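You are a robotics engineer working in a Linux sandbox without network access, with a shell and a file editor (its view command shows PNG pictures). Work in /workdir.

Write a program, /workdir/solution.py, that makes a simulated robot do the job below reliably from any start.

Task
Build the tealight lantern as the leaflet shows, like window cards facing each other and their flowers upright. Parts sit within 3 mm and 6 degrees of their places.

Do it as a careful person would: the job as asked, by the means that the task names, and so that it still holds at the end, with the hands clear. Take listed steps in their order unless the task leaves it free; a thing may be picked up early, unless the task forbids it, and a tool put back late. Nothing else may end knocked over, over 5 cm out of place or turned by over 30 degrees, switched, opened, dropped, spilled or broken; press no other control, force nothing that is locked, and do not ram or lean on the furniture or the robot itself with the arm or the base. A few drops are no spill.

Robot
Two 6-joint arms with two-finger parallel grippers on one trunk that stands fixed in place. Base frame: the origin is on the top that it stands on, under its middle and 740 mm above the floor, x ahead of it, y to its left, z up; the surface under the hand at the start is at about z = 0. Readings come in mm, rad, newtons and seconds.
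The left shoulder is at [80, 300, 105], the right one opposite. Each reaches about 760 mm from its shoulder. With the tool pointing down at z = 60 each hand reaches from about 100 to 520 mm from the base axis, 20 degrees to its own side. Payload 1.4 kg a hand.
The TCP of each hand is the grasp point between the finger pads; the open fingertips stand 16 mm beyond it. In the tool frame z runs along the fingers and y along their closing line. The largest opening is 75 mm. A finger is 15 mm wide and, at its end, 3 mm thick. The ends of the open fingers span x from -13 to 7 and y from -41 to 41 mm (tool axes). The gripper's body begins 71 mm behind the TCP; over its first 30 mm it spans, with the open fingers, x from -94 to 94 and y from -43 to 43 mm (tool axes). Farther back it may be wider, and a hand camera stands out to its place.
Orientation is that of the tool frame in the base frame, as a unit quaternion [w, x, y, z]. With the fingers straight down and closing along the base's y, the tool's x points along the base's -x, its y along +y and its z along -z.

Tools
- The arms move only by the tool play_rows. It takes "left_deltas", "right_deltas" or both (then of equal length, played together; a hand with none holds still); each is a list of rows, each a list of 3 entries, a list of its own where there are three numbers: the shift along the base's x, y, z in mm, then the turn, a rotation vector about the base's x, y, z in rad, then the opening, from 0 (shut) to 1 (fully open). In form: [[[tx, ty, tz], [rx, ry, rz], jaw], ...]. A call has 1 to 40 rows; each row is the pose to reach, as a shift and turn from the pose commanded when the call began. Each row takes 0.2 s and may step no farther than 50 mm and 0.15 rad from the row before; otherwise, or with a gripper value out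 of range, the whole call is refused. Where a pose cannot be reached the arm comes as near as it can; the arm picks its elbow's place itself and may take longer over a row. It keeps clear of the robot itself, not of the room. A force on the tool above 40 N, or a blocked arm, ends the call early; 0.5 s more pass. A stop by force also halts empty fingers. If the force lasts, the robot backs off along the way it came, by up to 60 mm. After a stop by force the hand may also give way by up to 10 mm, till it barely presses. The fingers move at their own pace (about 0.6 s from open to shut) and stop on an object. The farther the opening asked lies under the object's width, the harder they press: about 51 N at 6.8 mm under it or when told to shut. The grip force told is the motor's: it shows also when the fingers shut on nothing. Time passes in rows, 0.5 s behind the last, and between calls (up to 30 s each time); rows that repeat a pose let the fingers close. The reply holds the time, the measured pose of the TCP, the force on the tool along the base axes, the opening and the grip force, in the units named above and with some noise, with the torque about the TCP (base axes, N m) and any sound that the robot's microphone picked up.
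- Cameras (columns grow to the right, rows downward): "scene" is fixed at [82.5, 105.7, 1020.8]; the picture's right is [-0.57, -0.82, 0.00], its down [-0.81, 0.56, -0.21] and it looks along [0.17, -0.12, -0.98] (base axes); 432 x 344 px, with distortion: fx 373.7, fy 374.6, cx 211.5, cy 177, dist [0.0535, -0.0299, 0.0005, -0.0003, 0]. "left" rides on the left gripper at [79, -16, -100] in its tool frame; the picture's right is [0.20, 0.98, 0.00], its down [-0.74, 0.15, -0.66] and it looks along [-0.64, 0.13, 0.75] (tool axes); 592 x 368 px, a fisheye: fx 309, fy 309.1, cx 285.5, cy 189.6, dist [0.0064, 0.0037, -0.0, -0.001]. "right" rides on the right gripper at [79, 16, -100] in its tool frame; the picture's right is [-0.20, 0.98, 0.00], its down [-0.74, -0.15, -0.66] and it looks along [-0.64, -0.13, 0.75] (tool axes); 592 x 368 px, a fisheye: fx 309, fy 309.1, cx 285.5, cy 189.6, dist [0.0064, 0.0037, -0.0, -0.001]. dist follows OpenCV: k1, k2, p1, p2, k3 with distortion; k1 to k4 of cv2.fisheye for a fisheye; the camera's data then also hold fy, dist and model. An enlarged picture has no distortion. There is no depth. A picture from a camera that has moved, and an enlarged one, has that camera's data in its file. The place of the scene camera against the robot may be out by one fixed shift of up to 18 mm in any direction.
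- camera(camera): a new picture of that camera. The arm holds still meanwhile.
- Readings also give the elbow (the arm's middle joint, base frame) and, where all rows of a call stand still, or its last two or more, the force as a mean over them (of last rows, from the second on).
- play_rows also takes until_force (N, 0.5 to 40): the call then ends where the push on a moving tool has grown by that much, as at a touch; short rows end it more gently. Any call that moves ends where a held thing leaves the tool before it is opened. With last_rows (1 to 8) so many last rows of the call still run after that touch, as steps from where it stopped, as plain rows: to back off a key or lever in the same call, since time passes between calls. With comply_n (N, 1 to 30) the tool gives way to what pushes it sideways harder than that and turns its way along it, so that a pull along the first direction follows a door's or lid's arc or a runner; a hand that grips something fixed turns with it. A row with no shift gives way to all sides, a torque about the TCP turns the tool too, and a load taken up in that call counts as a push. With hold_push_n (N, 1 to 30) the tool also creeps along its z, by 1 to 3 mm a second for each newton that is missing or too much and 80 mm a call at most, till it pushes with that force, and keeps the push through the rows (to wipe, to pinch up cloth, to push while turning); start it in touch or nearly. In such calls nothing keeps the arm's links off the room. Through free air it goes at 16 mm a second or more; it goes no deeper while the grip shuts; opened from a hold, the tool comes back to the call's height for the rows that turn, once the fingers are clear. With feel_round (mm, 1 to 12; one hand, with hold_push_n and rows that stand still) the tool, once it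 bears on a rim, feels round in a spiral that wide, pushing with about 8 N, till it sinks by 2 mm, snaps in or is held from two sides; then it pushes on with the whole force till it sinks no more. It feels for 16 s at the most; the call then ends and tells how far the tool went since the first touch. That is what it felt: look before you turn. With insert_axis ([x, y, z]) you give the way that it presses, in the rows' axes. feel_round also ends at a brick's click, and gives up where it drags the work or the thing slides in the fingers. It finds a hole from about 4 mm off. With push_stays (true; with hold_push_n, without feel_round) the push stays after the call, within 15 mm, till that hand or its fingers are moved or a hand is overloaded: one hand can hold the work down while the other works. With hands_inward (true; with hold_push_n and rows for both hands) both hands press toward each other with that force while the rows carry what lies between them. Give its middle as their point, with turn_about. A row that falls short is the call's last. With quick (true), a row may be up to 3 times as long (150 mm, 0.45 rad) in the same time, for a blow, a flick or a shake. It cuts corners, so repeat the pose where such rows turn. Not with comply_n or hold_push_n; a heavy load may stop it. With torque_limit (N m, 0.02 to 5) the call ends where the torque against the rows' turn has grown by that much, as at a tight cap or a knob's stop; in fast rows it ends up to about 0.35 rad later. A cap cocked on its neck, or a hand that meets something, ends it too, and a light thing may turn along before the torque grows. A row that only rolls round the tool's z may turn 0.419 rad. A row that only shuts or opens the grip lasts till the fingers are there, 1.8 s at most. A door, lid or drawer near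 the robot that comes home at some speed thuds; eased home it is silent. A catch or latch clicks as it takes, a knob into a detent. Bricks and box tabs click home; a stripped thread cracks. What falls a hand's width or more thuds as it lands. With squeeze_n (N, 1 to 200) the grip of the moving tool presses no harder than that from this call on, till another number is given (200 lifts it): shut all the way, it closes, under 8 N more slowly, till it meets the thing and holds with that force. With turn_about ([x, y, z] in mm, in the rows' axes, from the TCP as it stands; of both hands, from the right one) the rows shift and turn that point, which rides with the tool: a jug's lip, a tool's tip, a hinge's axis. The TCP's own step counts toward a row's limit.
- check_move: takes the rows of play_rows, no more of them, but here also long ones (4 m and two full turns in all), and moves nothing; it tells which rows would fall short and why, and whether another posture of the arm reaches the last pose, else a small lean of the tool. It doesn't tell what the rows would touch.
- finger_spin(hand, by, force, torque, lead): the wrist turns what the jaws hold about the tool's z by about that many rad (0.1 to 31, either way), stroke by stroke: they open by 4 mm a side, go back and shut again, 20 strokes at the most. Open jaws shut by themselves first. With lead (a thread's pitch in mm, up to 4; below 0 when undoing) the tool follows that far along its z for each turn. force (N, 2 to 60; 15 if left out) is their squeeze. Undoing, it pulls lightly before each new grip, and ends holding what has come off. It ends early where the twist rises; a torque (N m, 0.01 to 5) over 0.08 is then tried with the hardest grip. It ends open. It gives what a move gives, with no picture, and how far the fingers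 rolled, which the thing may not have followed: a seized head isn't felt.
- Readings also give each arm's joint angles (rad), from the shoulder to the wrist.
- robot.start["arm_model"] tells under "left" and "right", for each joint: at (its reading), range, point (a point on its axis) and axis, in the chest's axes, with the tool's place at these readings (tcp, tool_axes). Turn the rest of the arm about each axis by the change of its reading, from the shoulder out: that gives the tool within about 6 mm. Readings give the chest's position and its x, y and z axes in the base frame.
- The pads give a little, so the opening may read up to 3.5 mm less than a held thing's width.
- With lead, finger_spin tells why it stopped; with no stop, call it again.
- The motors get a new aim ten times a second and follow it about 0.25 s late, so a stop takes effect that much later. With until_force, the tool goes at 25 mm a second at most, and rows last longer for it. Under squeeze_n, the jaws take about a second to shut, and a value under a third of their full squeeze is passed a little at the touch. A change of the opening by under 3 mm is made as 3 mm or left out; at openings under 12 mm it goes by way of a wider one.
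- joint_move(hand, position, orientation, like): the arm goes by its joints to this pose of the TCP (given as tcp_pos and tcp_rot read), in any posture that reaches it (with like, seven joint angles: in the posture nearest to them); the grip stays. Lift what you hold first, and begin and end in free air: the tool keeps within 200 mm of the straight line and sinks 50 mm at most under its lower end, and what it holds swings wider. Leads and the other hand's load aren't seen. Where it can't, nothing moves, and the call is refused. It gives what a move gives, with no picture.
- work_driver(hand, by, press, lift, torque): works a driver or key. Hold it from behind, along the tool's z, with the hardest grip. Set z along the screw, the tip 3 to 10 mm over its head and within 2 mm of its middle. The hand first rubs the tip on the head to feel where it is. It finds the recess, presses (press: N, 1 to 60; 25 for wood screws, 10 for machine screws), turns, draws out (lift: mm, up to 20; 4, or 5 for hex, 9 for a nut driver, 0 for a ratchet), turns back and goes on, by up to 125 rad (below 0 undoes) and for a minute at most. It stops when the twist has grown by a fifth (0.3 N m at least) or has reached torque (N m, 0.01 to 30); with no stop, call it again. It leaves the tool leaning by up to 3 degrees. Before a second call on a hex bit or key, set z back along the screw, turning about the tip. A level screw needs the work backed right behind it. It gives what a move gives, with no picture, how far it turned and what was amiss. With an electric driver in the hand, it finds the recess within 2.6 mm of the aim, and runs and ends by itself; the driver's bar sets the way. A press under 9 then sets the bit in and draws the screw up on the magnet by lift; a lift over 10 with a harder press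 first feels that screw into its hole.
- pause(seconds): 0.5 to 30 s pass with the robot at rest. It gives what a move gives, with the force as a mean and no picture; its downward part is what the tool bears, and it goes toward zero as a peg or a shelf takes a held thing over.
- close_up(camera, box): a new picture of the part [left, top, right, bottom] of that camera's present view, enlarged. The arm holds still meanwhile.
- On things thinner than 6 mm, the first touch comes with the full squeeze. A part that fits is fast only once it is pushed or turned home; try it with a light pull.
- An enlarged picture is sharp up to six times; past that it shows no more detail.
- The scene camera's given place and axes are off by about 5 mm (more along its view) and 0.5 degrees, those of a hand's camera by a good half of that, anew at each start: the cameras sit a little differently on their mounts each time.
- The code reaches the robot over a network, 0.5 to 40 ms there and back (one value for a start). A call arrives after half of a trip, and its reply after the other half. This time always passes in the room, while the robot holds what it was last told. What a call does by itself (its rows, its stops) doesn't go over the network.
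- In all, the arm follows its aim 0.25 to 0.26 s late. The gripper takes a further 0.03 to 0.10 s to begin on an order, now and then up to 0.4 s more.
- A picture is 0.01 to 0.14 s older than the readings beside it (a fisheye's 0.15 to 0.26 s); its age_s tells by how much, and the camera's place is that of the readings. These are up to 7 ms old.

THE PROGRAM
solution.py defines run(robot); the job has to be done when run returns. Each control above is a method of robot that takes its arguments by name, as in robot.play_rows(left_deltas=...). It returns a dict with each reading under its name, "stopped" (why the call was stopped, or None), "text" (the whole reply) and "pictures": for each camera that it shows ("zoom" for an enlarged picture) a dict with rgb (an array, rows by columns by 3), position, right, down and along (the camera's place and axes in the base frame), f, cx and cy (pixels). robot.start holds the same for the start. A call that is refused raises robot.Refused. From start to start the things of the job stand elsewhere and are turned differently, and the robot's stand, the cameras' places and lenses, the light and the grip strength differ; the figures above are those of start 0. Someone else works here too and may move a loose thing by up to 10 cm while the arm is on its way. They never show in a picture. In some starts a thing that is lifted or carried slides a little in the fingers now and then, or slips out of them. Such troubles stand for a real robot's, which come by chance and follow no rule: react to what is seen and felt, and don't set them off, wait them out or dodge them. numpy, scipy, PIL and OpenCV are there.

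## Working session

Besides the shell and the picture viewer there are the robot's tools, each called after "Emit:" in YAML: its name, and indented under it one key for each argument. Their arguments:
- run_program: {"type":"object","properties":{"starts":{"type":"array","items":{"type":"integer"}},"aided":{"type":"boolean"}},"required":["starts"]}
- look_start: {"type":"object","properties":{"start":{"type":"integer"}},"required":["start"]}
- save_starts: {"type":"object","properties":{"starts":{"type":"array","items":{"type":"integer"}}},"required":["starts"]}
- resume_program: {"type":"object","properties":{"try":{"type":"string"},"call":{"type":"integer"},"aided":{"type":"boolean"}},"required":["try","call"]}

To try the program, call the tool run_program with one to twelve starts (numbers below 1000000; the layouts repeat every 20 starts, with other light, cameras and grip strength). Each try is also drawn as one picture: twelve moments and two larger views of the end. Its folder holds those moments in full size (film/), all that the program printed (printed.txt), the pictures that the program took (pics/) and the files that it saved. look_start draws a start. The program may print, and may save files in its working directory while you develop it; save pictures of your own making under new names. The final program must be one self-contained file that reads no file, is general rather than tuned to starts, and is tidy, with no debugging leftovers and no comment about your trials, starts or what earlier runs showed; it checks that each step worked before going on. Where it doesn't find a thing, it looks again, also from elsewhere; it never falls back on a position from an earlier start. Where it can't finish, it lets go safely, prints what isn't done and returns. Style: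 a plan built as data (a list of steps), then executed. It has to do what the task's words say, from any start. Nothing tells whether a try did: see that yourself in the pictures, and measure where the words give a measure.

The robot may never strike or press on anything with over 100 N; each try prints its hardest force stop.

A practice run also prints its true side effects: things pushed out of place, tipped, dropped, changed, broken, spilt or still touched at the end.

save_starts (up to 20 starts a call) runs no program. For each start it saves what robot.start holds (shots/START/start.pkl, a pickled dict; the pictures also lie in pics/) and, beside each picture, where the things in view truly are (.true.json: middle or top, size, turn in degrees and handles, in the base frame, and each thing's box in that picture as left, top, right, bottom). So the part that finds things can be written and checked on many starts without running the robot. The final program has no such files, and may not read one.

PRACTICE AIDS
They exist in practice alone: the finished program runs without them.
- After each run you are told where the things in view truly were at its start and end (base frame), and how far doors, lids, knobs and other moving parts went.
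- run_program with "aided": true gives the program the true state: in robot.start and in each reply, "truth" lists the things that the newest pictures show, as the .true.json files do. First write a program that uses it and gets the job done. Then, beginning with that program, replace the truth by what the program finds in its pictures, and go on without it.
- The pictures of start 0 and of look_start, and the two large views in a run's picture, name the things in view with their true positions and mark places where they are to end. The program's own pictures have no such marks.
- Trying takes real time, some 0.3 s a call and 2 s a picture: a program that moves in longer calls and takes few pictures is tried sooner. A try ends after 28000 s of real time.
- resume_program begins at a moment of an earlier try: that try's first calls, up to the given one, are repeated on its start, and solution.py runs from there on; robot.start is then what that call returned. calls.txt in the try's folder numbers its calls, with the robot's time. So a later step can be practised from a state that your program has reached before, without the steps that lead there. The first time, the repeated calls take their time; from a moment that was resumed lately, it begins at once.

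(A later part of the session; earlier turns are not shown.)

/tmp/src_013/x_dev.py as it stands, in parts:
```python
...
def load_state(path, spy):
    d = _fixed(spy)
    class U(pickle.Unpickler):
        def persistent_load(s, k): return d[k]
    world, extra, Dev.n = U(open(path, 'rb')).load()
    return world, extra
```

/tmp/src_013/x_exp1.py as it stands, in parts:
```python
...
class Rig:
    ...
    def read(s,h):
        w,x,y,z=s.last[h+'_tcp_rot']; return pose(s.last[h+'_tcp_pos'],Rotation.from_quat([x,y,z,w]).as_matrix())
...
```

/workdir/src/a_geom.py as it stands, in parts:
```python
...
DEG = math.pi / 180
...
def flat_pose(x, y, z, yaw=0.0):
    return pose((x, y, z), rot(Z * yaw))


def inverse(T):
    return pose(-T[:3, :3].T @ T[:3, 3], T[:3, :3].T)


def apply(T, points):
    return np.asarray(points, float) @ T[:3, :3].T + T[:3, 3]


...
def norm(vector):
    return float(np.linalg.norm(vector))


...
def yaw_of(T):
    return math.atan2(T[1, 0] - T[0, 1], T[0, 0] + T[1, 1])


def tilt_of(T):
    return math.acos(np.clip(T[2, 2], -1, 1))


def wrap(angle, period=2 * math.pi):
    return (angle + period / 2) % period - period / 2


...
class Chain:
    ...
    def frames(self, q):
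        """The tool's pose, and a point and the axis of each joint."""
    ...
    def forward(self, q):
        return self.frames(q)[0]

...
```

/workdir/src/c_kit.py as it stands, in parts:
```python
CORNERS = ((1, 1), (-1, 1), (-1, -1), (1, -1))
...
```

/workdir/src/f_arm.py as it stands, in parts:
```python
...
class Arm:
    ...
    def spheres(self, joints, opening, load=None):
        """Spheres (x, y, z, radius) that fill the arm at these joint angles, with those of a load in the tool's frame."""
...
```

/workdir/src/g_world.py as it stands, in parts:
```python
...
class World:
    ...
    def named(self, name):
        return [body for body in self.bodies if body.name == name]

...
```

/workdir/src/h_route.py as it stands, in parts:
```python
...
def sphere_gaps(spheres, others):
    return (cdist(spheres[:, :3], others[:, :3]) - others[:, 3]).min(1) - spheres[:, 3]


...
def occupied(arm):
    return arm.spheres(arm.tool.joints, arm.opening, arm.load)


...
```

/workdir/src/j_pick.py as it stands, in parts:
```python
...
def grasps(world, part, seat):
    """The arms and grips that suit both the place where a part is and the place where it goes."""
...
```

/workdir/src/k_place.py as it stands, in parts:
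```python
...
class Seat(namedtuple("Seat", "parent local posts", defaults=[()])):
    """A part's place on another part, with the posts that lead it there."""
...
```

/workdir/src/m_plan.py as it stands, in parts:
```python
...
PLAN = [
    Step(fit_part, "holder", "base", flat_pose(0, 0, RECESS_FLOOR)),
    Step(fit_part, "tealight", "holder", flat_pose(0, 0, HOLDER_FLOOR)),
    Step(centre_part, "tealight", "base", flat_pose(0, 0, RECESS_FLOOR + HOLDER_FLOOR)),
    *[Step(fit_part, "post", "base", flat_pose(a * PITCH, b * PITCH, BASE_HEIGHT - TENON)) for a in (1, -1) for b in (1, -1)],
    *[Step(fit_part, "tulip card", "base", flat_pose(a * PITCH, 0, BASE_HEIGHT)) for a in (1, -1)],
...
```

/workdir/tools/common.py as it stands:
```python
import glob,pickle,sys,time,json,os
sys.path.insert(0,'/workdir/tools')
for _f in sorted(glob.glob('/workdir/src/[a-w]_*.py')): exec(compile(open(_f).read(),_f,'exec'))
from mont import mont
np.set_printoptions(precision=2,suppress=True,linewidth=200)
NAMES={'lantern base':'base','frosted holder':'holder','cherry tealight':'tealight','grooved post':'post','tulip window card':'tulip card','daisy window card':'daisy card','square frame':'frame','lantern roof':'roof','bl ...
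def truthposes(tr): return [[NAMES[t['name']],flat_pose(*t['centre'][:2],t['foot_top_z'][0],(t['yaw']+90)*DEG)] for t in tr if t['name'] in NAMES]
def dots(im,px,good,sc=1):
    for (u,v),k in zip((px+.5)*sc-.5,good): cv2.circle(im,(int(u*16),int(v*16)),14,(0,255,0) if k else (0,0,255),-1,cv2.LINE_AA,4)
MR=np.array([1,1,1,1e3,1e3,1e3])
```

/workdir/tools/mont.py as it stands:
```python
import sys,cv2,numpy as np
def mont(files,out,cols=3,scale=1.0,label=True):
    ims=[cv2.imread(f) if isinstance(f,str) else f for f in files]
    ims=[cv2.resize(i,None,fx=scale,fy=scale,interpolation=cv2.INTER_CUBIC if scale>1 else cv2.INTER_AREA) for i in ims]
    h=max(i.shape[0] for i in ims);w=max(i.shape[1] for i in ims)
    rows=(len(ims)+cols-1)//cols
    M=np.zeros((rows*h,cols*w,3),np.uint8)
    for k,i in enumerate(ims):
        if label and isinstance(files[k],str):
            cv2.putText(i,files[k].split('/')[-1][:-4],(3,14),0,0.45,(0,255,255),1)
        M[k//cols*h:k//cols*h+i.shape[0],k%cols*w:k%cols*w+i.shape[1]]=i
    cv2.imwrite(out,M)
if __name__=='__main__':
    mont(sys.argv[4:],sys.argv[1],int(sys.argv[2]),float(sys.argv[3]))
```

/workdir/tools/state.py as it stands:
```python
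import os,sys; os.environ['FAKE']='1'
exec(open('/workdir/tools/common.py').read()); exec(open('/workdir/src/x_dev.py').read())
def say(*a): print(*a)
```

Emit:
run_program:
  starts: [115,116,117,118,119,120,121,122,123,124,125,126]
  aided: true

```text
start 115: the program ran to its end; ended at 710 s after 492 calls; force stops 0; side effects: none; picture: runs/016_start115/film.png
truly, at the start (base frame, mm): lantern base middle [274.0, -44.0, 18.0], turned -90.0 degrees; frosted holder middle [411.0, -36.0, 21.0], turned 98.0 degrees; cherry tealight middle [386.0, -227.0, 17.0], turned 111.0 degrees; grooved post middle [314.0, 96.0, 70.0], turned -90.0 degrees; grooved post middle [234.0, -184.0, 70.0], turned -90.0 degrees; grooved post middle [314.0, -184.0, 70.0], turned -90.0 degrees; tulip window card middle [209.0, 211.0, 57.0], turned -90.0 degrees; tulip window card middle [210.0, -299.0, 57.0], turned -90.0 degrees; daisy window card middle [274.0, 211.0, 57.0], turned -90.0 degrees; daisy window card middle [275.0, -299.0, 57.0], turned -90.0 degrees; square frame middle [403.0, 181.0, 15.0], turned -90.0 degrees; lantern roof middle [391.0, -366.0, 39.0], turned -134.0 degrees; blue project board middle [309.0, -44.0, 11.0], turned -90.0 degrees; leaflet middle [584.0, -50.0, 133.0], turned -90.0 degrees; green project board middle [199.0, -50.0, -151.0], turned -90.0 degrees; black project board middle [479.0, -50.0, -216.0], turned -90.0 degrees
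truly, at the end (base frame, mm): lantern base middle [274.0, -44.0, 18.0], turned -90.0 degrees; grooved post middle [232.0, -2.0, 76.0], turned -90.0 degrees; grooved post middle [316.0, -2.0, 76.0], turned -179.0 degrees; grooved post middle [232.0, -86.0, 76.0], turned 0.0 degrees; grooved post middle [316.0, -86.0, 76.0], turned -89.0 degrees; tulip window card middle [232.0, -45.0, 75.0], turned -91.0 degrees; daisy window card middle [273.0, -3.0, 75.0], turned 0.0 degrees; daisy window card middle [273.0, -86.0, 75.0], turned 180.0 degrees; square frame middle [274.0, -45.0, 130.0], turned -90.0 degrees; lantern roof middle [274.0, -45.0, 159.0], turned -90.0 degrees; blue project board middle [309.0, -44.0, 11.0], turned -90.0 degrees; leaflet middle [584.0, -50.0, 133.0], turned -90.0 degrees
The lantern is built.

start 116: the program ran to its end; ended at 673 s after 437 calls; force stops 0; side effects: none; picture: runs/016_start116/film.png
truly, at the start (base frame, mm): lantern base middle [272.0, 46.0, 18.0], turned -90.0 degrees; frosted holder middle [384.0, 44.0, 21.0], turned 18.0 degrees; cherry tealight middle [367.0, -62.0, 17.0], turned 54.0 degrees; grooved post middle [313.0, 186.0, 70.0], turned -90.0 degrees; grooved post middle [231.0, -94.0, 70.0], turned -90.0 degrees; grooved post middle [311.0, -94.0, 70.0], turned -90.0 degrees; tulip window card middle [209.0, 301.0, 57.0], turned -90.0 degrees; tulip window card middle [206.0, -209.0, 57.0], turned -90.0 degrees; daisy window card middle [274.0, 301.0, 57.0], turned -90.0 degrees; daisy window card middle [271.0, -209.0, 57.0], turned -90.0 degrees; square frame middle [390.0, 292.0, 15.0], turned -117.0 degrees; lantern roof middle [386.0, -254.0, 39.0], turned 109.0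 degrees; blue project board middle [307.0, 46.0, 11.0], turned -90.0 degrees; leaflet middle [584.0, 58.0, 133.0], turned -91.0 degrees; green project board middle [199.0, 50.0, -151.0], turned -90.0 degrees; black project board middle [479.0, 50.0, -216.0], turned -90.0 degrees
truly, at the end (base frame, mm): lantern base middle [272.0, 46.0, 18.0], turned -90.0 degrees; grooved post middle [230.0, 88.0, 76.0], turned 180.0 degrees; grooved post middle [314.0, 88.0, 76.0], turned -90.0 degrees; grooved post middle [230.0, 4.0, 76.0], turned -90.0 degrees; grooved post middle [314.0, 3.0, 76.0], turned 0.0 degrees; tulip window card middle [230.0, 47.0, 75.0], turned -90.0 degrees; daisy window card middle [272.0, 88.0, 75.0], turned 0.0 degrees; square frame middle [272.0, 46.0, 130.0], turned 180.0 degrees; lantern roof middle [272.0, 47.0, 159.0], turned 180.0 degrees; blue project board middle [307.0, 46.0, 11.0], turned -90.0 degrees; leaflet middle [584.0, 58.0, 133.0], turned -91.0 degrees
The lantern is built.

start 117: the program ran to its end; ended at 663 s after 426 calls; force stops 0; side effects: none; picture: runs/016_start117/film.png
truly, at the start (base frame, mm): lantern base middle [261.0, 35.0, 18.0], turned -89.0 degrees; frosted holder middle [371.0, -148.0, 21.0], turned 36.0 degrees; cherry tealight middle [373.0, -26.0, 17.0], turned 129.0 degrees; grooved post middle [220.0, 174.0, 70.0], turned -89.0 degrees; grooved post middle [300.0, 175.0, 70.0], turned -89.0 degrees; grooved post middle [222.0, -106.0, 70.0], turned -89.0 degrees; grooved post middle [302.0, -105.0, 70.0], turned -89.0 degrees; tulip window card middle [194.0, 289.0, 57.0], turned -89.0 degrees; tulip window card middle [199.0, -221.0, 57.0], turned -89.0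 degrees; daisy window card middle [259.0, 290.0, 57.0], turned -89.0 degrees; daisy window card middle [264.0, -220.0, 57.0], turned -89.0 degrees; square frame middle [382.0, 366.0, 15.0], turned -37.0 degrees; lantern roof middle [425.0, -278.0, 39.0], turned -109.0 degrees; leaflet middle [577.0, 126.0, 133.0], turned -90.0 degrees; blue project board middle [296.0, 35.0, 11.0], turned -89.0 degrees
truly, at the end (base frame, mm): lantern base middle [261.0, 35.0, 18.0], turned -89.0 degrees; grooved post middle [218.0, 76.0, 76.0], turned -180.0 degrees; grooved post middle [303.0, 77.0, 76.0], turned -180.0 degrees; grooved post middle [219.0, -8.0, 76.0], turned -89.0 degrees; tulip window card middle [219.0, 34.0, 75.0], turned -90.0 degrees; daisy window card middle [261.0, 77.0, 75.0], turned 1.0 degrees; square frame middle [261.0, 35.0, 130.0], turned -89.0 degrees; lantern roof middle [261.0, 36.0, 159.0], turned -89.0 degrees; leaflet middle [577.0, 126.0, 133.0], turned -90.0 degrees; blue project board middle [296.0, 35.0, 11.0], turned -89.0 degrees
The lantern is built.

start 118: the program ran to its end; ended at 694 s after 467 calls; force stops 0; side effects: none; picture: runs/016_start118/film.png
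truly, at the start (base frame, mm): lantern base middle [260.0, -33.0, 18.0], turned -89.0 degrees; frosted holder middle [425.0, 104.0, 21.0], turned 82.0 degrees; cherry tealight middle [410.0, -177.0, 17.0], turned -163.0 degrees; grooved post middle [218.0, 107.0, 70.0], turned -89.0 degrees; grooved post middle [298.0, 108.0, 70.0], turned -89.0 degrees; grooved post middle [222.0, -173.0, 70.0], turned -89.0 degrees; grooved post middle [302.0, -172.0, 70.0], turned -89.0 degrees; tulip window card middle [192.0, 221.0, 57.0], turned -89.0 degrees; tulip window card middle [199.0, -289.0, 57.0], turned -89.0 degrees; daisy window card middle [257.0, 222.0, 57.0], turned -89.0 degrees; daisy window card middle [264.0, -288.0, 57.0], turned -89.0 degrees; square frame middle [404.0, 276.0, 15.0], turned -115.0 degrees; lantern roof middle [361.0, -297.0, 39.0], turned -30.0 degrees; blue project board middle [295.0, -32.0, 11.0], turned -89.0 degrees; leaflet middle [579.0, -36.0, 133.0], turned -90.0 degrees; green project board middle [199.0, -50.0, -151.0], turned -90.0 degrees
truly, at the end (base frame, mm): lantern base middle [260.0, -33.0, 18.0], turned -89.0 degrees; grooved post middle [217.0, 8.0, 76.0], turned -89.0 degrees; grooved post middle [301.0, 10.0, 76.0], turned -179.0 degrees; grooved post middle [218.0, -75.0, 76.0], turned 1.0 degrees; grooved post middle [302.0, -74.0, 76.0], turned -89.0 degrees; tulip window card middle [217.0, -34.0, 75.0], turned -89.0 degrees; daisy window card middle [258.0, 9.0, 75.0], turned 1.0 degrees; daisy window card middle [260.0, -75.0, 75.0], turned -179.0 degrees; square frame middle [259.0, -32.0, 130.0], turned -179.0 degrees; lantern roof middle [259.0, -32.0, 159.0], turned 1.0 degrees; blue project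 board middle [295.0, -32.0, 11.0], turned -89.0 degrees; leaflet middle [579.0, -36.0, 133.0], turned -90.0 degrees
truly, parts that move: giftbox front wall turns from 90 (shut) to 0 (open) degrees: 0 at the start, 0 to 0 on the way, 0 at the end
The lantern is built.

start 119: the program ran to its end; ended at 671 s after 438 calls; force stops 0; side effects: none; picture: runs/016_start119/film.png
truly, at the start (base frame, mm): lantern base middle [310.0, -66.0, 18.0], turned -90.0 degrees; frosted holder middle [464.0, 25.0, 21.0], turned -84.0 degrees; cherry tealight middle [481.0, -77.0, 17.0], turned -116.0 degrees; grooved post middle [270.0, 74.0, 70.0], turned -90.0 degrees; grooved post middle [350.0, 74.0, 70.0], turned -90.0 degrees; grooved post middle [270.0, -206.0, 70.0], turned -90.0 degrees; grooved post middle [350.0, -206.0, 70.0], turned -90.0 degrees; tulip window card middle [246.0, 189.0, 57.0], turned -90.0 degrees; tulip window card middle [246.0, -321.0, 57.0], turned -90.0 degrees; daisy window card middle [311.0, 189.0, 57.0], turned -90.0 degrees; daisy window card middle [311.0, -321.0, 57.0], turned -90.0 degrees; square frame middle [404.0, 256.0, 15.0], turned 176.0 degrees; lantern roof middle [440.0, -380.0, 39.0], turned -45.0 degrees; blue project board middle [345.0, -66.0, 11.0], turned -90.0 degrees; leaflet middle [636.0, -98.0, 133.0], turned -89.0 degrees
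truly, at the end (base frame, mm): lantern base middle [310.0, -66.0, 18.0], turned -90.0 degrees; grooved post middle [268.0, -24.0, 76.0], turned -90.0 degrees; grooved post middle [352.0, -24.0, 76.0], turned -90.0 degrees; grooved post middle [268.0, -108.0, 76.0], turned -90.0 degrees; grooved post middle [352.0, -108.0, 76.0], turned -90.0 degrees; tulip window card middle [268.0, -66.0, 75.0], turned 89.0 degrees; daisy window card middle [310.0, -24.0, 75.0], turned -180.0 degrees; daisy window card middle [310.0, -108.0, 75.0], turned 0.0 degrees; square frame middle [310.0, -65.0, 130.0], turned -180.0 degrees; lantern roof middle [310.0, -65.0, 159.0], turned 0.0 degrees; blue project board middle [345.0, -66.0, 11.0], turned -90.0 degrees; leaflet middle [636.0, -98.0, 133.0], turned -89.0 degrees
The lantern is built.

start 120: the program ran to its end; ended at 665 s after 431 calls; force stops 0; side effects: none; picture: runs/016_start120/film.png
truly, at the start (base frame, mm): lantern base middle [260.0, -57.0, 18.0], turned -91.0 degrees; frosted holder middle [384.0, -153.0, 21.0], turned 116.0 degrees; cherry tealight middle [409.0, -75.0, 17.0], turned 95.0 degrees; grooved post middle [221.0, 83.0, 70.0], turned -91.0 degrees; grooved post middle [301.0, 82.0, 70.0], turned -91.0 degrees; grooved post middle [218.0, -197.0, 70.0], turned -91.0 degrees; grooved post middle [298.0, -198.0, 70.0], turned -91.0 degrees; tulip window card middle [198.0, 199.0, 57.0], turned -91.0 degrees; tulip window card middle [192.0, -311.0, 57.0], turned -91.0 degrees; daisy window card middle [263.0, 198.0, 57.0], turned -91.0 degrees; daisy window card middle [257.0, -312.0, 57.0], turned -91.0 degrees; square frame middle [393.0, 189.0, 15.0], turned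 68.0 degrees; lantern roof middle [384.0, -315.0, 39.0], turned -75.0 degrees; blue project board middle [295.0, -57.0, 11.0], turned -91.0 degrees; leaflet middle [584.0, -50.0, 133.0], turned -90.0 degrees
truly, at the end (base frame, mm): lantern base middle [260.0, -57.0, 18.0], turned -91.0 degrees; grooved post middle [218.0, -15.0, 76.0], turned -90.0 degrees; grooved post middle [302.0, -15.0, 76.0], turned 178.0 degrees; grooved post middle [217.0, -99.0, 76.0], turned -1.0 degrees; grooved post middle [301.0, -100.0, 76.0], turned -89.0 degrees; tulip window card middle [218.0, -57.0, 75.0], turned -91.0 degrees; daisy window card middle [260.0, -15.0, 75.0], turned -1.0 degrees; daisy window card middle [259.0, -100.0, 75.0], turned -1.0 degrees; square frame middle [259.0, -57.0, 130.0], turned 89.0 degrees; lantern roof middle [260.0, -57.0, 159.0], turned -1.0 degrees; blue project board middle [295.0, -57.0, 11.0], turned -91.0 degrees; leaflet middle [584.0, -50.0, 133.0], turned -90.0 degrees
The lantern is built.

start 121: the program ran to its end; ended at 658 s after 433 calls; force stops 0; side effects: none; picture: runs/016_start121/film.png
truly, at the start (base frame, mm): lantern base middle [315.0, 76.0, 18.0], turned -90.0 degrees; frosted holder middle [434.0, 201.0, 21.0], turned -126.0 degrees; cherry tealight middle [481.0, -28.0, 17.0], turned -32.0 degrees; grooved post middle [275.0, 216.0, 70.0], turned -90.0 degrees; grooved post middle [355.0, 216.0, 70.0], turned -90.0 degrees; grooved post middle [275.0, -64.0, 70.0], turned -90.0 degrees; grooved post middle [355.0, -64.0, 70.0], turned -90.0 degrees; tulip window card middle [250.0, 331.0, 57.0], turned -90.0 degrees; tulip window card middle [250.0, -179.0, 57.0],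 turned -90.0 degrees; daisy window card middle [315.0, 331.0, 57.0], turned -90.0 degrees; daisy window card middle [315.0, -179.0, 57.0], turned -90.0 degrees; square frame middle [432.0, 358.0, 15.0], turned -117.0 degrees; lantern roof middle [431.0, -221.0, 39.0], turned 5.0 degrees; blue project board middle [350.0, 76.0, 11.0], turned -90.0 degrees; leaflet middle [634.0, 50.0, 133.0], turned -90.0 degrees
truly, at the end (base frame, mm): lantern base middle [315.0, 76.0, 18.0], turned -90.0 degrees; grooved post middle [273.0, 118.0, 76.0], turned -89.0 degrees; grooved post middle [357.0, 118.0, 76.0], turned -90.0 degrees; grooved post middle [272.0, 34.0, 76.0], turned -90.0 degrees; grooved post middle [357.0, 34.0, 76.0], turned 0.0 degrees; tulip window card middle [356.0, 76.0, 75.0], turned 90.0 degrees; tulip window card middle [273.0, 76.0, 75.0], turned -91.0 degrees; daisy window card middle [315.0, 119.0, 75.0], turned -180.0 degrees; daisy window card middle [314.0, 34.0, 75.0], turned 0.0 degrees; square frame middle [314.0, 76.0, 130.0], turned 180.0 degrees; lantern roof middle [314.0, 77.0, 159.0], turned 90.0 degrees; blue project board middle [350.0, 76.0, 11.0], turned -90.0 degrees; leaflet middle [634.0, 50.0, 133.0], turned -90.0 degrees
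The lantern is built.

start 122: the program ran to its end; ended at 701 s after 461 calls; force stops 0; side effects: none; picture: runs/016_start122/film.png
truly, at the start (base frame, mm): lantern base middle [326.0, -50.0, 18.0], turned -90.0 degrees; frosted holder middle [470.0, -22.0, 21.0], turned 165.0 degrees; cherry tealight middle [489.0, 71.0, 17.0], turned 40.0 degrees; grooved post middle [286.0, 90.0, 70.0], turned -90.0 degrees; grooved post middle [366.0, 90.0, 70.0], turned -90.0 degrees; grooved post middle [286.0, -190.0, 70.0], turned -90.0 degrees; grooved post middle [366.0, -190.0, 70.0], turned -90.0 degrees; tulip window card middle [262.0, 205.0, 57.0], turned -90.0 degrees; tulip window card middle [262.0, -305.0, 57.0], turned -90.0 degrees; daisy window card middle [327.0, 205.0, 57.0], turned -90.0 degrees; daisy window card middle [327.0, -305.0, 57.0], turned -90.0 degrees; square frame middle [428.0, 201.0, 15.0], turned -79.0 degrees; lantern roof middle [456.0, -275.0, 39.0], turned -90.0 degrees; blue project board middle [361.0, -50.0, 11.0], turned -90.0 degrees; leaflet middle [634.0, -50.0, 133.0], turned -90.0 degrees
truly, at the end (base frame, mm): lantern base middle [326.0, -50.0, 18.0], turned -90.0 degrees; grooved post middle [284.0, -8.0, 76.0], turned -180.0 degrees; grooved post middle [368.0, -8.0, 76.0], turned 0.0 degrees; grooved post middle [284.0, -92.0, 76.0], turned -90.0 degrees; grooved post middle [368.0, -92.0, 76.0], turned -89.0 degrees; tulip window card middle [284.0, -50.0, 75.0], turned 89.0 degrees; daisy window card middle [326.0, -7.0, 75.0], turned 0.0 degrees; daisy window card middle [326.0, -92.0, 75.0], turned 0.0 degrees; square frame middle [326.0, -50.0, 130.0], turned -90.0 degrees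; lantern roof middle [325.0, -51.0, 159.0], turned -90.0 degrees; blue project board middle [361.0, -50.0, 11.0], turned -90.0 degrees; leaflet middle [634.0, -50.0, 133.0], turned -90.0 degrees
The lantern is built.

start 123: the program ran to its end; ended at 713 s after 451 calls; force stops 0; side effects: none; picture: runs/016_start123/film.png
truly, at the start (base frame, mm): lantern base middle [270.0, 75.0, 18.0], turned -90.0 degrees; frosted holder middle [392.0, 27.0, 21.0], turned 157.0 degrees; cherry tealight middle [381.0, -57.0, 17.0], turned 2.0 degrees; grooved post middle [231.0, 215.0, 70.0], turned -90.0 degrees; grooved post middle [311.0, 214.0, 70.0], turned -90.0 degrees; grooved post middle [228.0, -65.0, 70.0], turned -90.0 degrees; grooved post middle [308.0, -66.0, 70.0], turned -90.0 degrees; tulip window card middle [207.0, 330.0, 57.0], turned -90.0 degrees; tulip window card middle [203.0, -180.0, 57.0], turned -90.0 degrees; daisy window card middle [272.0, 330.0, 57.0], turned -90.0 degrees; daisy window card middle [268.0, -180.0, 57.0], turned -90.0 degrees; square frame middle [353.0, 297.0, 15.0], turned 9.0 degrees; lantern roof middle [388.0, -233.0, 39.0], turned 59.0 degrees; blue project board middle [305.0, 74.0, 11.0], turned -90.0 degrees; leaflet middle [584.0, 50.0, 133.0], turned -90.0 degrees
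truly, at the end (base frame, mm): lantern base middle [270.0, 75.0, 18.0], turned -90.0 degrees; grooved post middle [228.0, 117.0, 76.0], turned 180.0 degrees; grooved post middle [312.0, 117.0, 76.0], turned -92.0 degrees; grooved post middle [227.0, 33.0, 76.0], turned -91.0 degrees; grooved post middle [311.0, 32.0, 76.0], turned -91.0 degrees; tulip window card middle [311.0, 75.0, 75.0], turned 90.0 degrees; tulip window card middle [227.0, 76.0, 75.0], turned -90.0 degrees; daisy window card middle [269.0, 117.0, 75.0], turned 180.0 degrees; daisy window card middle [269.0, 33.0, 75.0], turned 0.0 degrees; square frame middle [269.0, 75.0, 130.0], turned -91.0 degrees; lantern roof middle [269.0, 75.0, 159.0], turned 89.0 degrees; blue project board middle [305.0, 74.0, 11.0], turned -90.0 degrees; leaflet middle [584.0, 50.0, 133.0], turned -90.0 degrees
The lantern is built.

start 124: the program ran to its end; ended at 675 s after 435 calls; force stops 0; side effects: none; picture: runs/016_start124/film.png
truly, at the start (base frame, mm): lantern base middle [261.0, 39.0, 18.0], turned -90.0 degrees; frosted holder middle [404.0, 121.0, 21.0], turned 66.0 degrees; cherry tealight middle [380.0, 3.0, 17.0], turned 150.0 degrees; grooved post middle [222.0, 179.0, 70.0], turned -90.0 degrees; grooved post middle [302.0, 178.0, 70.0], turned -90.0 degrees; grooved post middle [220.0, -101.0, 70.0], turned -90.0 degrees; grooved post middle [300.0, -102.0, 70.0], turned -90.0 degrees; tulip window card middle [198.0, 294.0, 57.0], turned -90.0 degrees; tulip window card middle [196.0, -216.0, 57.0], turned -90.0 degrees; daisy window card middle [263.0, 294.0, 57.0], turned -90.0 degrees; daisy window card middle [261.0, -216.0, 57.0], turned -90.0 degrees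; square frame middle [380.0, 281.0, 15.0], turned 47.0 degrees; lantern roof middle [370.0, -253.0, 39.0], turned 40.0 degrees; leaflet middle [579.0, 130.0, 133.0], turned -90.0 degrees; blue project board middle [296.0, 38.0, 11.0], turned -90.0 degrees
truly, at the end (base frame, mm): lantern base middle [261.0, 39.0, 18.0], turned -90.0 degrees; grooved post middle [219.0, 81.0, 76.0], turned 180.0 degrees; grooved post middle [303.0, 80.0, 76.0], turned -90.0 degrees; grooved post middle [219.0, -3.0, 76.0], turned -90.0 degrees; grooved post middle [303.0, -4.0, 76.0], turned 0.0 degrees; tulip window card middle [219.0, 39.0, 75.0], turned -90.0 degrees; daisy window card middle [261.0, 80.0, 75.0], turned 0.0 degrees; square frame middle [261.0, 39.0, 130.0], turned 0.0 degrees; lantern roof middle [262.0, 39.0, 159.0], turned 90.0 degrees; leaflet middle [579.0, 130.0, 133.0], turned -90.0 degrees; blue project board middle [296.0, 38.0, 11.0], turned -90.0 degrees
The lantern is built.

start 125: the program ran to its end; ended at 708 s after 449 calls; force stops 0; side effects: none; picture: runs/016_start125/film.png
truly, at the start (base frame, mm): lantern base middle [315.0, -58.0, 18.0], turned -89.0 degrees; frosted holder middle [415.0, 69.0, 21.0], turned -111.0 degrees; cherry tealight middle [462.0, -169.0, 17.0], turned 160.0 degrees; grooved post middle [274.0, 82.0, 70.0], turned -89.0 degrees; grooved post middle [354.0, 83.0, 70.0], turned -89.0 degrees; grooved post middle [277.0, -198.0, 70.0], turned -89.0 degrees; grooved post middle [357.0, -197.0, 70.0], turned -89.0 degrees; tulip window card middle [248.0, 197.0, 57.0], turned -89.0 degrees; tulip window card middle [254.0, -313.0, 57.0], turned -89.0 degrees; daisy window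 card middle [313.0, 197.0, 57.0], turned -89.0 degrees; daisy window card middle [319.0, -313.0, 57.0], turned -89.0 degrees; square frame middle [429.0, 259.0, 15.0], turned -152.0 degrees; lantern roof middle [442.0, -343.0, 39.0], turned -21.0 degrees; blue project board middle [350.0, -57.0, 11.0], turned -89.0 degrees; leaflet middle [634.0, 0.0, 133.0], turned -90.0 degrees
truly, at the end (base frame, mm): lantern base middle [315.0, -57.0, 18.0], turned -89.0 degrees; grooved post middle [272.0, -16.0, 76.0], turned -179.0 degrees; grooved post middle [357.0, -15.0, 76.0], turned -89.0 degrees; grooved post middle [273.0, -100.0, 76.0], turned -89.0 degrees; grooved post middle [357.0, -99.0, 76.0], turned -89.0 degrees; tulip window card middle [273.0, -58.0, 75.0], turned -90.0 degrees; daisy window card middle [314.0, -15.0, 75.0], turned 1.0 degrees; daisy window card middle [315.0, -100.0, 75.0], turned 1.0 degrees; square frame middle [315.0, -57.0, 130.0], turned -179.0 degrees; lantern roof middle [316.0, -57.0, 159.0], turned 1.0 degrees; blue project board middle [350.0, -57.0, 11.0], turned -89.0 degrees
The lantern is built.

start 126: the program ran to its end; ended at 657 s after 425 calls; force stops 0; side effects: none; picture: runs/016_start126/film.png
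truly, at the start (base frame, mm): lantern base middle [316.0, 54.0, 18.0], turned -91.0 degrees; frosted holder middle [482.0, 137.0, 21.0], turned 77.0 degrees; cherry tealight middle [345.0, 147.0, 17.0], turned 80.0 degrees; grooved post middle [278.0, 195.0, 70.0], turned -91.0 degrees; grooved post middle [358.0, 193.0, 70.0], turned -91.0 degrees; grooved post middle [273.0, -85.0, 70.0], turned -91.0 degrees; grooved post middle [353.0, -87.0, 70.0], turned -91.0 degrees; tulip window card middle [256.0, 310.0, 57.0], turned -91.0 degrees; tulip window card middle [247.0, -200.0, 57.0], turned -91.0 degrees; daisy window card middle [321.0, 309.0, 57.0], turned -91.0 degrees; daisy window card middle [312.0, -201.0, 57.0], turned -91.0 degrees; square frame middle [431.0, 370.0, 15.0], turned -107.0 degrees; lantern roof middle [437.0, -279.0, 39.0], turned -178.0 degrees; blue project board middle [351.0, 53.0, 11.0], turned -91.0 degrees; leaflet middle [633.0, 101.0, 133.0], turned -89.0 degrees
truly, at the end (base frame, mm): lantern base middle [316.0, 54.0, 18.0], turned -91.0 degrees; grooved post middle [274.0, 97.0, 76.0], turned -91.0 degrees; grooved post middle [358.0, 95.0, 76.0], turned -91.0 degrees; grooved post middle [273.0, 12.0, 76.0], turned -91.0 degrees; grooved post middle [357.0, 11.0, 76.0], turned -1.0 degrees; tulip window card middle [274.0, 54.0, 75.0], turned -91.0 degrees; daisy window card middle [316.0, 96.0, 75.0], turned 179.0 degrees; daisy window card middle [315.0, 12.0, 75.0], turned 179.0 degrees; square frame middle [316.0, 54.0, 130.0], turned 179.0 degrees; lantern roof middle [316.0, 53.0, 159.0], turned -91.0 degrees; blue project board middle [351.0, 53.0, 11.0], turned -91.0 degrees; leaflet middle [633.0, 101.0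, 133.0], turned -89.0 degrees
The lantern is built.
```

```bash
cd /workdir; cp solution.py tools/sol_016.py; python tools/odd.py runs/016_start* | sed 's/  */ /g' | cut -c1-500
```

```text
115 61 teal => -1.7 2.2 -0.1 0.68 | C3.5 | C2.4 | C1.0 | 99 teal # [ 0 0 18] [ 1 -1 18] | 417 dais => -0.4 2.7 0.4 0.99 | 492 710s pics 234 a4.3 c2.7
116 33 teal again | C2.3 | C0.4 | 79 teal # [-1 1 18] [-1 0 18] | 437 673s pics 204 a3.5 c2.2
117 C1.8 | 57 teal # [-1 -1 18] [ 1 -2 18] | 165 post a13 | 260 tuli ! play_rows None [('right hand out of reach approached as far as the arm can' 'row 1 (row 1: the arm would meet the other arm; sho | 264 tuli h2 -0 0 1 1 -115 2 | 426 663s pics 200 a3.9 c2.2
118 31 teal again | C2.0 | 68 teal # [ 0 1 18] [ 0 2 18] | 104 post a12 | 154 post a11 | 467 694s pics 221 a4.5 c2.8
119 C0.3 | 55 teal # [-1 1 18] [ 0 0 18] | 369 fram again | 372 fram again | 438 671s pics 206 a4.1 c2.0
120 65 teal => -2.4 -0.8 0.1 0.72 | C1.5 | 65 teal # [ 1 1 18] [-2 0 18] | 431 666s pics 201 a3.9 c2.4
121 C1.6 | 61 teal # [-1 0 18] [ 1 0 18] | 433 658s pics 202 a3.8 c2.4
122 13 hold again | C1.6 | 76 teal # [-1 1 18] [ 0 2 18] | 315 dais h1 -0 2 5 0 80 -25 | 317 dais h2 0 -2 -5 2 -71 24 | 461 701s pics 217 a4.4 c2.6
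123 9 hold again | C2.9 | C1.2 | 81 teal # [-1 0 18] [-1 1 18] | 158 post a12 | 451 713s pics 212 a3.9 c2.2
124 39 teal again | C3.4 | C1.1 | 85 teal # [ 1 -2 18] [ 0 -2 18] | 435 675s pics 201 a3.3 c2.2
125 37 teal again | C3.1 | C0.4 | 81 teal # [ 1 1 18] [ 0 0 18] | 102 post MISS 1.3 [0.3 0.09 2.82] | 198 post a11 | 449 708s pics 211 a3.4 c2.3
126 61 teal => -1.3 2.2 -0.1 0.79 | C1.1 | 61 teal # [ 1 -1 18] [ 0 1 18] | 425 657s pics 200 a3.4 c2.7
```

View /workdir/runs/016_start118/film.png

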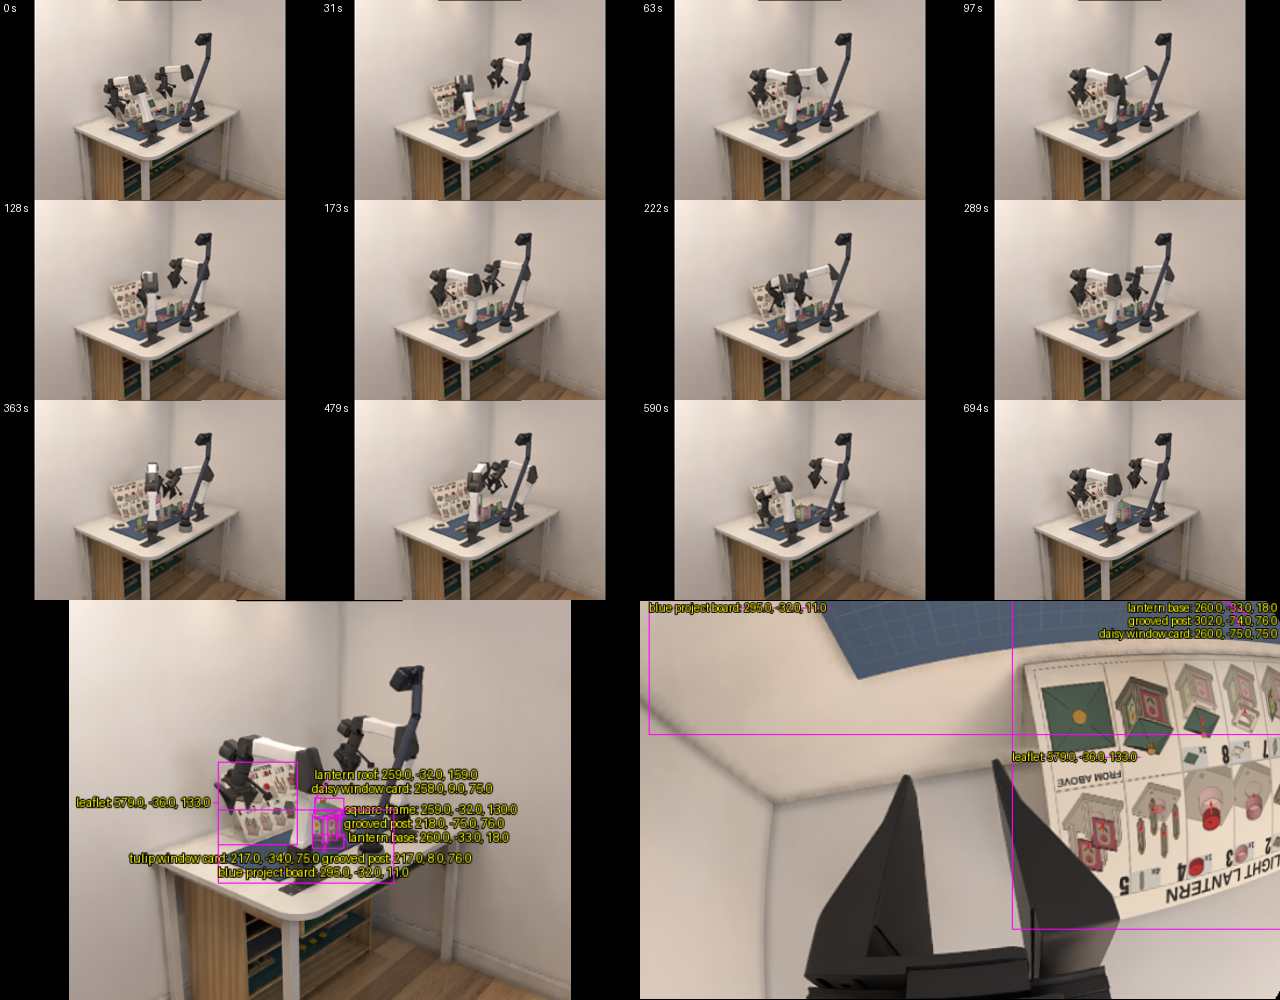

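```bash
cd /workdir && export OMP_NUM_THREADS=1 OPENBLAS_NUM_THREADS=1; cat > tools/judge.py <<'E'
# worst true offset of each kind, from the last truth that listed a part at each place
exec(open('/workdir/tools/state.py').read())
PL=[('holder',0,0,18),('tealight',0,0,17.7),('frame',0,0,112),('roof',0,0,141)]+[('post',42*a,42*b,58) for a,b in CORNERS]+[('tulip card',42*a,0,57) for a in(1,-1)]+[('daisy card',0,42*a,57) for a in(1,-1)]
for d in sys.argv[1:]:
    got={}; B=None
    for f in sorted(glob.glob(d+'/look*.pkl'))[::-1]:
        tr=load_state(f,None)[1][-1] or []
        for t in tr:
            if t['name']=='lantern base' and B is None: B=flat_pose(*t['centre'],(t['yaw']+90)*DEG)
        for t in tr if B is not None else ():
            for i,p in enumerate(PL):
                o=apply(inverse(B),t['centre'])-p[1:]
                if NAMES.get(t['name'])==p[0] and norm(o)<25: got.setdefault(i,(norm(o),max(t['tilt'],abs(wrap(t['yaw']-yaw_of(B)/DEG,90))*(i>1))))
        if len(got)==12: break
    print(d[-3:],len(got),' '.join('%.1f'%got[i][0] for i in sorted(got)),'deg %.0f'%max(g[1] for g in got.values()))
E
python tools/judge.py runs/016_start*; grep -E '^(24[89]|25[0-9]|26[0-6]) ' runs/016_start117/dev.txt | cut -c1-330; python tools/mont.py /tmp/m.png 2 1 $(ls runs/016_start117/o25[0-9].jpg | tail -2) runs/016_start117/o262.jpg runs/016_start117/o264.jpg
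```

```text
115 12 0.0 1.4 1.0 1.0 0.0 0.0 0.0 0.0 1.0 1.0 1.4 1.0 deg 1
116 12 1.4 0.3 0.0 1.0 0.0 0.0 0.0 1.0 1.0 1.0 0.0 0.0 deg 1
117 12 1.4 2.3 0.0 1.0 1.0 0.4 0.8 1.0 0.3 0.3 0.7 0.7 deg 1
118 12 1.0 2.0 1.4 1.4 0.4 0.4 1.0 0.8 0.7 1.0 1.3 0.7 deg 0
119 12 1.4 0.3 1.0 1.0 0.0 0.0 0.0 0.0 1.0 0.0 0.0 0.0 deg 1
120 12 1.4 2.0 1.0 0.0 1.0 1.0 0.8 0.4 1.2 0.7 0.7 1.0 deg 2
121 12 1.0 1.0 1.0 1.4 0.0 0.0 1.0 0.0 1.0 0.0 1.0 1.0 deg 1
122 12 1.4 2.0 0.0 1.4 0.0 0.0 0.0 0.0 1.0 0.0 1.0 0.0 deg 1
123 12 1.0 1.4 1.0 1.0 0.0 0.0 1.0 1.4 1.0 1.4 1.0 1.0 deg 2
124 12 2.2 2.0 0.0 1.0 1.0 0.0 0.0 1.0 1.0 0.0 1.0 1.0 deg 0
125 12 1.4 1.0 0.0 1.0 1.0 0.4 0.8 1.0 0.3 0.3 0.3 1.2 deg 1
126 12 1.4 1.0 0.0 1.0 0.8 0.8 0.8 0.4 0.7 0.7 0.7 0.3 deg 0
250 378s   look l *bas:88 boa:96 hol:94 tea:99 roo:94 *pos:92 *pos:84 *tul:87 dai:36
250 378s     off [-0.39  0.15 -0.08  2.23  0.6   5.06] sd [0.14 0.56 0.32 9.01 1.8  2.51]
251 378s   look r boa:95 hol:98 fra:82 *pos:85 *pos:89 *tul:91
251 378s     off [-0.39  0.04 -0.11  1.39  1.31  5.18] sd [0.12 0.47 0.23 5.43 1.35 1.99]
251 378s done tulip card [-0.39  0.04 -0.11  1.39  1.31  5.18] 0.916470505246621
251 378s grasp tulip card right merit 0.0 lean 45
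254 390s   look r boa:100 fra:78 dai:82 *tul:92
256 392s   look r boa:98 fra:72 dai:94 *tul:89
256 392s   close 15.3 [10.68 -2.19 10.57]
258 394s   look r boa:94 fra:73 dai:95 *tul:89
258 394s   close 0.7 [-0.72 -0.05  0.83]
259 395s   opening 1.1 49.9
260 396s   ! play_rows None [('right hand out of reach, approached as far as the arm can', 'row 1 (row 1: the arm would meet the other arm; short by 4.0 mm and 0.017 rad)')]
262 397s   look r boa:95 fra:76 dai:94 *tul:90
262 397s   held [ 0.63 -0.13  0.38 -0.09 -0.34 -4.37] 1.1 0.9097805984901012
264 401s   look r boa:97 fra:88 pos:95 *pos:84 *tul:91
264 401s     off [ -2.4   11.41 120.1  116.95   2.72   5.58] sd [0.11 0.9  0.38 4.96 1.22 1.82]
264 401s   held [   0.6    -0.04    1.02    0.64 -115.08   -1.99] 1.1 0.910935564455441
266 410s   look l bas:60 boa:90 hol:59 roo:65 pos:81 pos:88 pos:87 pos:75 *tul:97 tul:87 dai:25
```

View /tmp/m.png

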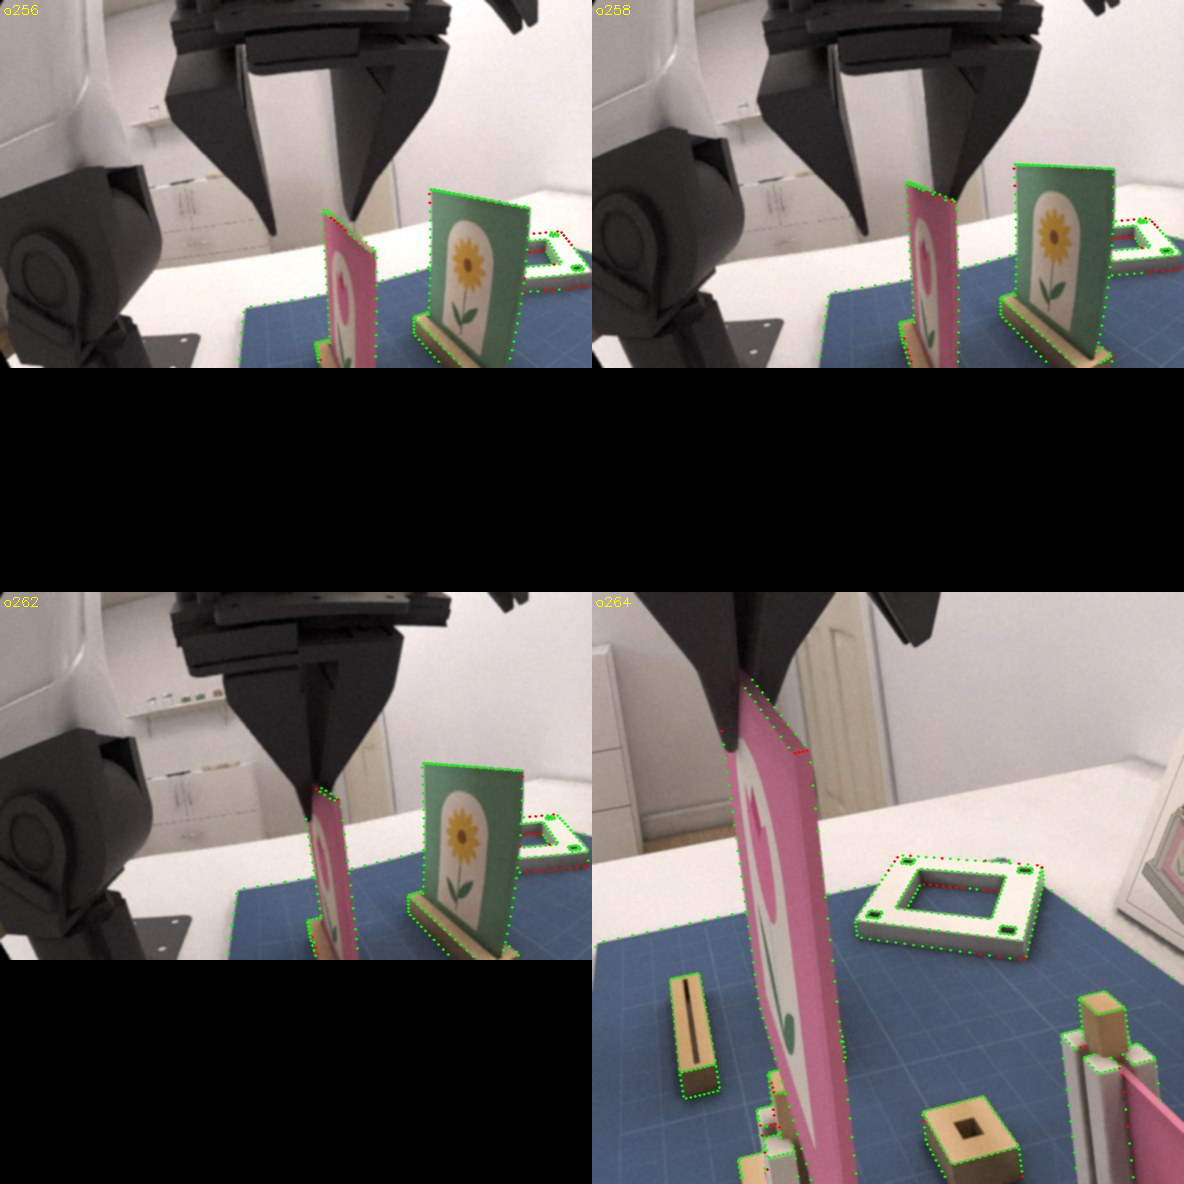

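```bash
cd /workdir && export OMP_NUM_THREADS=1 OPENBLAS_NUM_THREADS=1; cat > /tmp/r.py <<'E'
exec(open('/workdir/tools/state.py').read())
w,e=load_state('/workdir/runs/016_start117/look262.pkl',None); L,R=w.arms
A,B=occupied(L),occupied(R); G=cdist(A[:,:3],B[:,:3])-A[:,3:]-B[:,3]; i,j=np.unravel_index(G.argmin(),G.shape); print(G.min(),i-len(A),A[i],j-len(B),B[j]); print(L.tool.joints, L.chain.frames(L.tool.joints)[1])
for sw in(0,.3,.6,.9):
  for lift in(0,.3,.6):
    q=L.tool.joints+np.array([sw,-lift,lift,0,0,0]); A=L.spheres(q,75); print(sw,lift,'%.0f'%sphere_gaps(A,B).min(),(A[:,:3]+A[:,3:]).max(0),(A[:,:3]-A[:,3:]).min(0),L.chain.forward(q)[:3,3])
w,e=load_state('/workdir/runs/016_start117/state251.pkl',None)
c=[c for c in w.named('tulip card') if c.parent is w.board][0]
print([(g.arm.side[0],round(g.merit,1),round(180-tilt_of(g.grip)/DEG)) for g in grasps(w,c,Seat(w.base,PLAN[8].place))])
E
python /tmp/r.py; grep -h 'grasp' runs/016*/dev.txt | awk '{print $4, $(NF-2)}' | sort -k1,1 -k2,2n | awk '{a[$1]=a[$1]" "$2} END{for(k in a) print k, substr(a[k],1,40)}'
```

```text
9.626544733966739 -22 [218.98 313.77 279.34  23.  ] -2 [187.29 244.   279.15  44.  ]
[-0.13 -0.1   1.56  1.26  1.51 -0.12] [[ 60.   300.    64.1 ]
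 [ 79.82 302.65 105.  ]
 [ 54.33 299.26 367.8 ]
 [289.39 330.43 453.85]
 [355.11 339.18 402.54]
 [334.   334.43 354.18]]
0 0 10 [397.97 391.33 498.57] [ -0.63 250.64  95.58] [347.91 334.15 216.71]
0 0.3 2 [322.48 381.23 477.91] [-76.13 240.54  92.63] [272.06 324.08 197.37]
0 0.6 -31 [256.4  372.43 435.66] [-142.2   231.74   86.6 ] [205.27 315.21 156.29]
0.3 0 -32 [400.85 340.35 498.29] [ -0.6  177.07  95.56] [345.14 247.54 216.71]
0.3 0.3 -25 [325.74 353.11 477.72] [-75.71 189.84  92.63] [269.7  260.33 197.37]
0.3 0.6 -55 [260.   364.45 435.55] [-141.45  201.18   86.6 ] [203.27 271.6  156.29]
0.6 0 -40 [374.66 341.97 497.68] [-0.06 94.48 95.52] [316.9  165.62 216.71]
0.6 0.3 -30 [306.67 376.47 477.31] [-68.05 128.98  92.61] [248.62 200.13 197.37]
0.6 0.6 -60 [247.2  406.94 435.32] [-127.52  159.45   86.61] [188.48 230.53 156.29]
0.9 0 -46 [322.98 343.36 496.79] [ 0.93 24.1  95.46] [265.72  95.7  216.71]
0.9 0.3 -45 [268.21 396.51 476.72] [-53.84  77.26  92.59] [210.68 148.85 197.37]
0.9 0.6 -52 [220.38 443.41 434.99] [-101.66  124.15   86.63] [162.21 195.66 156.29]
[('r', np.float64(-2.7), 45), ('r', np.float64(-4.3), 50), ('r', np.float64(-7.3), 55), ('r', np.float64(0.0), 45), ('r', np.float64(-2.6), 50), ('r', np.float64(-5.0), 55)]
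daisy  4.5 5.3 5.7 5.8 6.0 6.1 6.3 6.5 6.5 6.6
tealight  10.4 10.5 12.7 14.0 14.5 15.3 15.4 15.5
frame  -0.4 0.7 1.4 1.7 2.6 2.7 3.5 3.6 4.0 4.
holder  10.3 12.2 12.3 12.3 12.7 13.7 13.9 15.5
tulip  -4.4 -3.6 -3.1 -2.8 -0.8 0.0 1.0 1.4 1.
roof  4.0 4.5 4.8 5.7 6.1 6.2 6.8 7.0 7.4 9.7
post  16.6 16.6 16.7 17.1 17.6 18.1 18.3 18.5
```

```bash
cd /workdir && export OMP_NUM_THREADS=1 OPENBLAS_NUM_THREADS=1; cat > /tmp/r.py <<'E'
exec(open('/workdir/tools/state.py').read())
for s,n,name in((116,33,'tealight'),(118,31,'tealight'),(124,39,'tealight'),(125,37,'tealight'),(119,369,'frame'),(119,372,'frame'),(122,13,'holder'),(123,9,'holder')):
    d='/workdir/runs/016_start%d'%s; f=[f for f in sorted(glob.glob(d+'/look*.pkl')) if int(f[-7:-4])<=n][-1]
    w,e=load_state(f,None); b=w.named(name)[0]
    print(s,f[-7:-4],b.middle,[t['centre'] for t in e[-1] if NAMES.get(t['name'])==name],[l.strip()[:90] for l in open(d+'/dev.txt') if l.startswith('%d '%int(f[-7:-4])) and 'look' in l])
E
python /tmp/r.py; grep -E 'done teal' runs/016*/dev.txt | cut -d' ' -f5- | sed 's/  */ /g' | cut -c1-60
```

```text
116 033 [367.36 -63.18  16.16] [[367.0, -62.0, 17.0]] ['33 58s   look r boa:92 *tea:76 roo:84 pos:81 dai:36']
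118 031 [ 413.25 -174.78   16.28] [[410.0, -177.0, 17.0]] ['31 59s   look r bas:91 boa:90 hol:85 *tea:74 fra:61 pos:82 pos:79 pos:97 dai:88']
124 035 [386.44   3.37  16.33] [[417.0, 62.0, 17.0]] ['35 58s   look l bas:94 boa:98 hol:63 *tea:3 roo:86 pos:87 pos:74']
125 037 [ 476.65 -173.6    16.19] [[462.0, -169.0, 17.0]] ['37 72s   look r bas:91 boa:98 hol:84 *tea:79 roo:91 pos:61 pos:89']
119 369 [415.47 249.77  14.98] [[418.0, 202.0, 15.0]] ['369 555s   look l bas:96 boa:98 *fra:3 roo:71 pos:92']
119 372 [421.61 222.91  15.01] [[424.0, 181.0, 15.0]] ['372 561s   look l bas:88 boa:99 *fra:2 roo:71 pos:89 pos:86']
122 013 [473.91  -9.8   20.95] [[470.0, -22.0, 21.0]] ['13 29s   look r boa:90 *hol:87 tea:86 fra:94 roo:94']
123 009 [392.03  27.96  21.28] [[392.0, 27.0, 21.0]] ['9 21s   look l bas:98 boa:86 *hol:93 pos:83 pos:79 tul:91']
[-1.67 2.25 -0.07 2.72 2.9 -0. ] 0.6863892022727145
[ 1.72 1.52 0.17 -14.74 13.62 -0. ] 0.7274441480464554
[ 1.58 -0.73 -0.14 2.71 4.44 0. ] 0.9018850271733441
[ 0.16 0.98 0.07 14.25 8.27 0. ] 0.7512666847635532
[ 1.19 -0.32 -0.07 11.22 -3.61 0. ] 0.8245094149437973
[-2.38 -0.83 0.05 0.18 -7.65 -0. ] 0.7226613721660978
[ 2.49 -0.01 0.05 -7.26 12.65 -0. ] 0.8338315854819683
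[ 1.51 0.83 -0.05 -6.53 1.88 0. ] 0.8298539333228948
[-0.35 1.66 -0.06 -5.71 -4.91 -0. ] 0.8236326218811173
[ 1.58 -0.94 -0.13 -1.51 6.08 0. ] 0.8200292472031803
[ 2. -1.24 -0.16 3.62 6.02 0. ] 0.9457208267409666
[-1.32 2.19 -0.06 -9.62 0.9 -0. ] 0.7913494613023447
```

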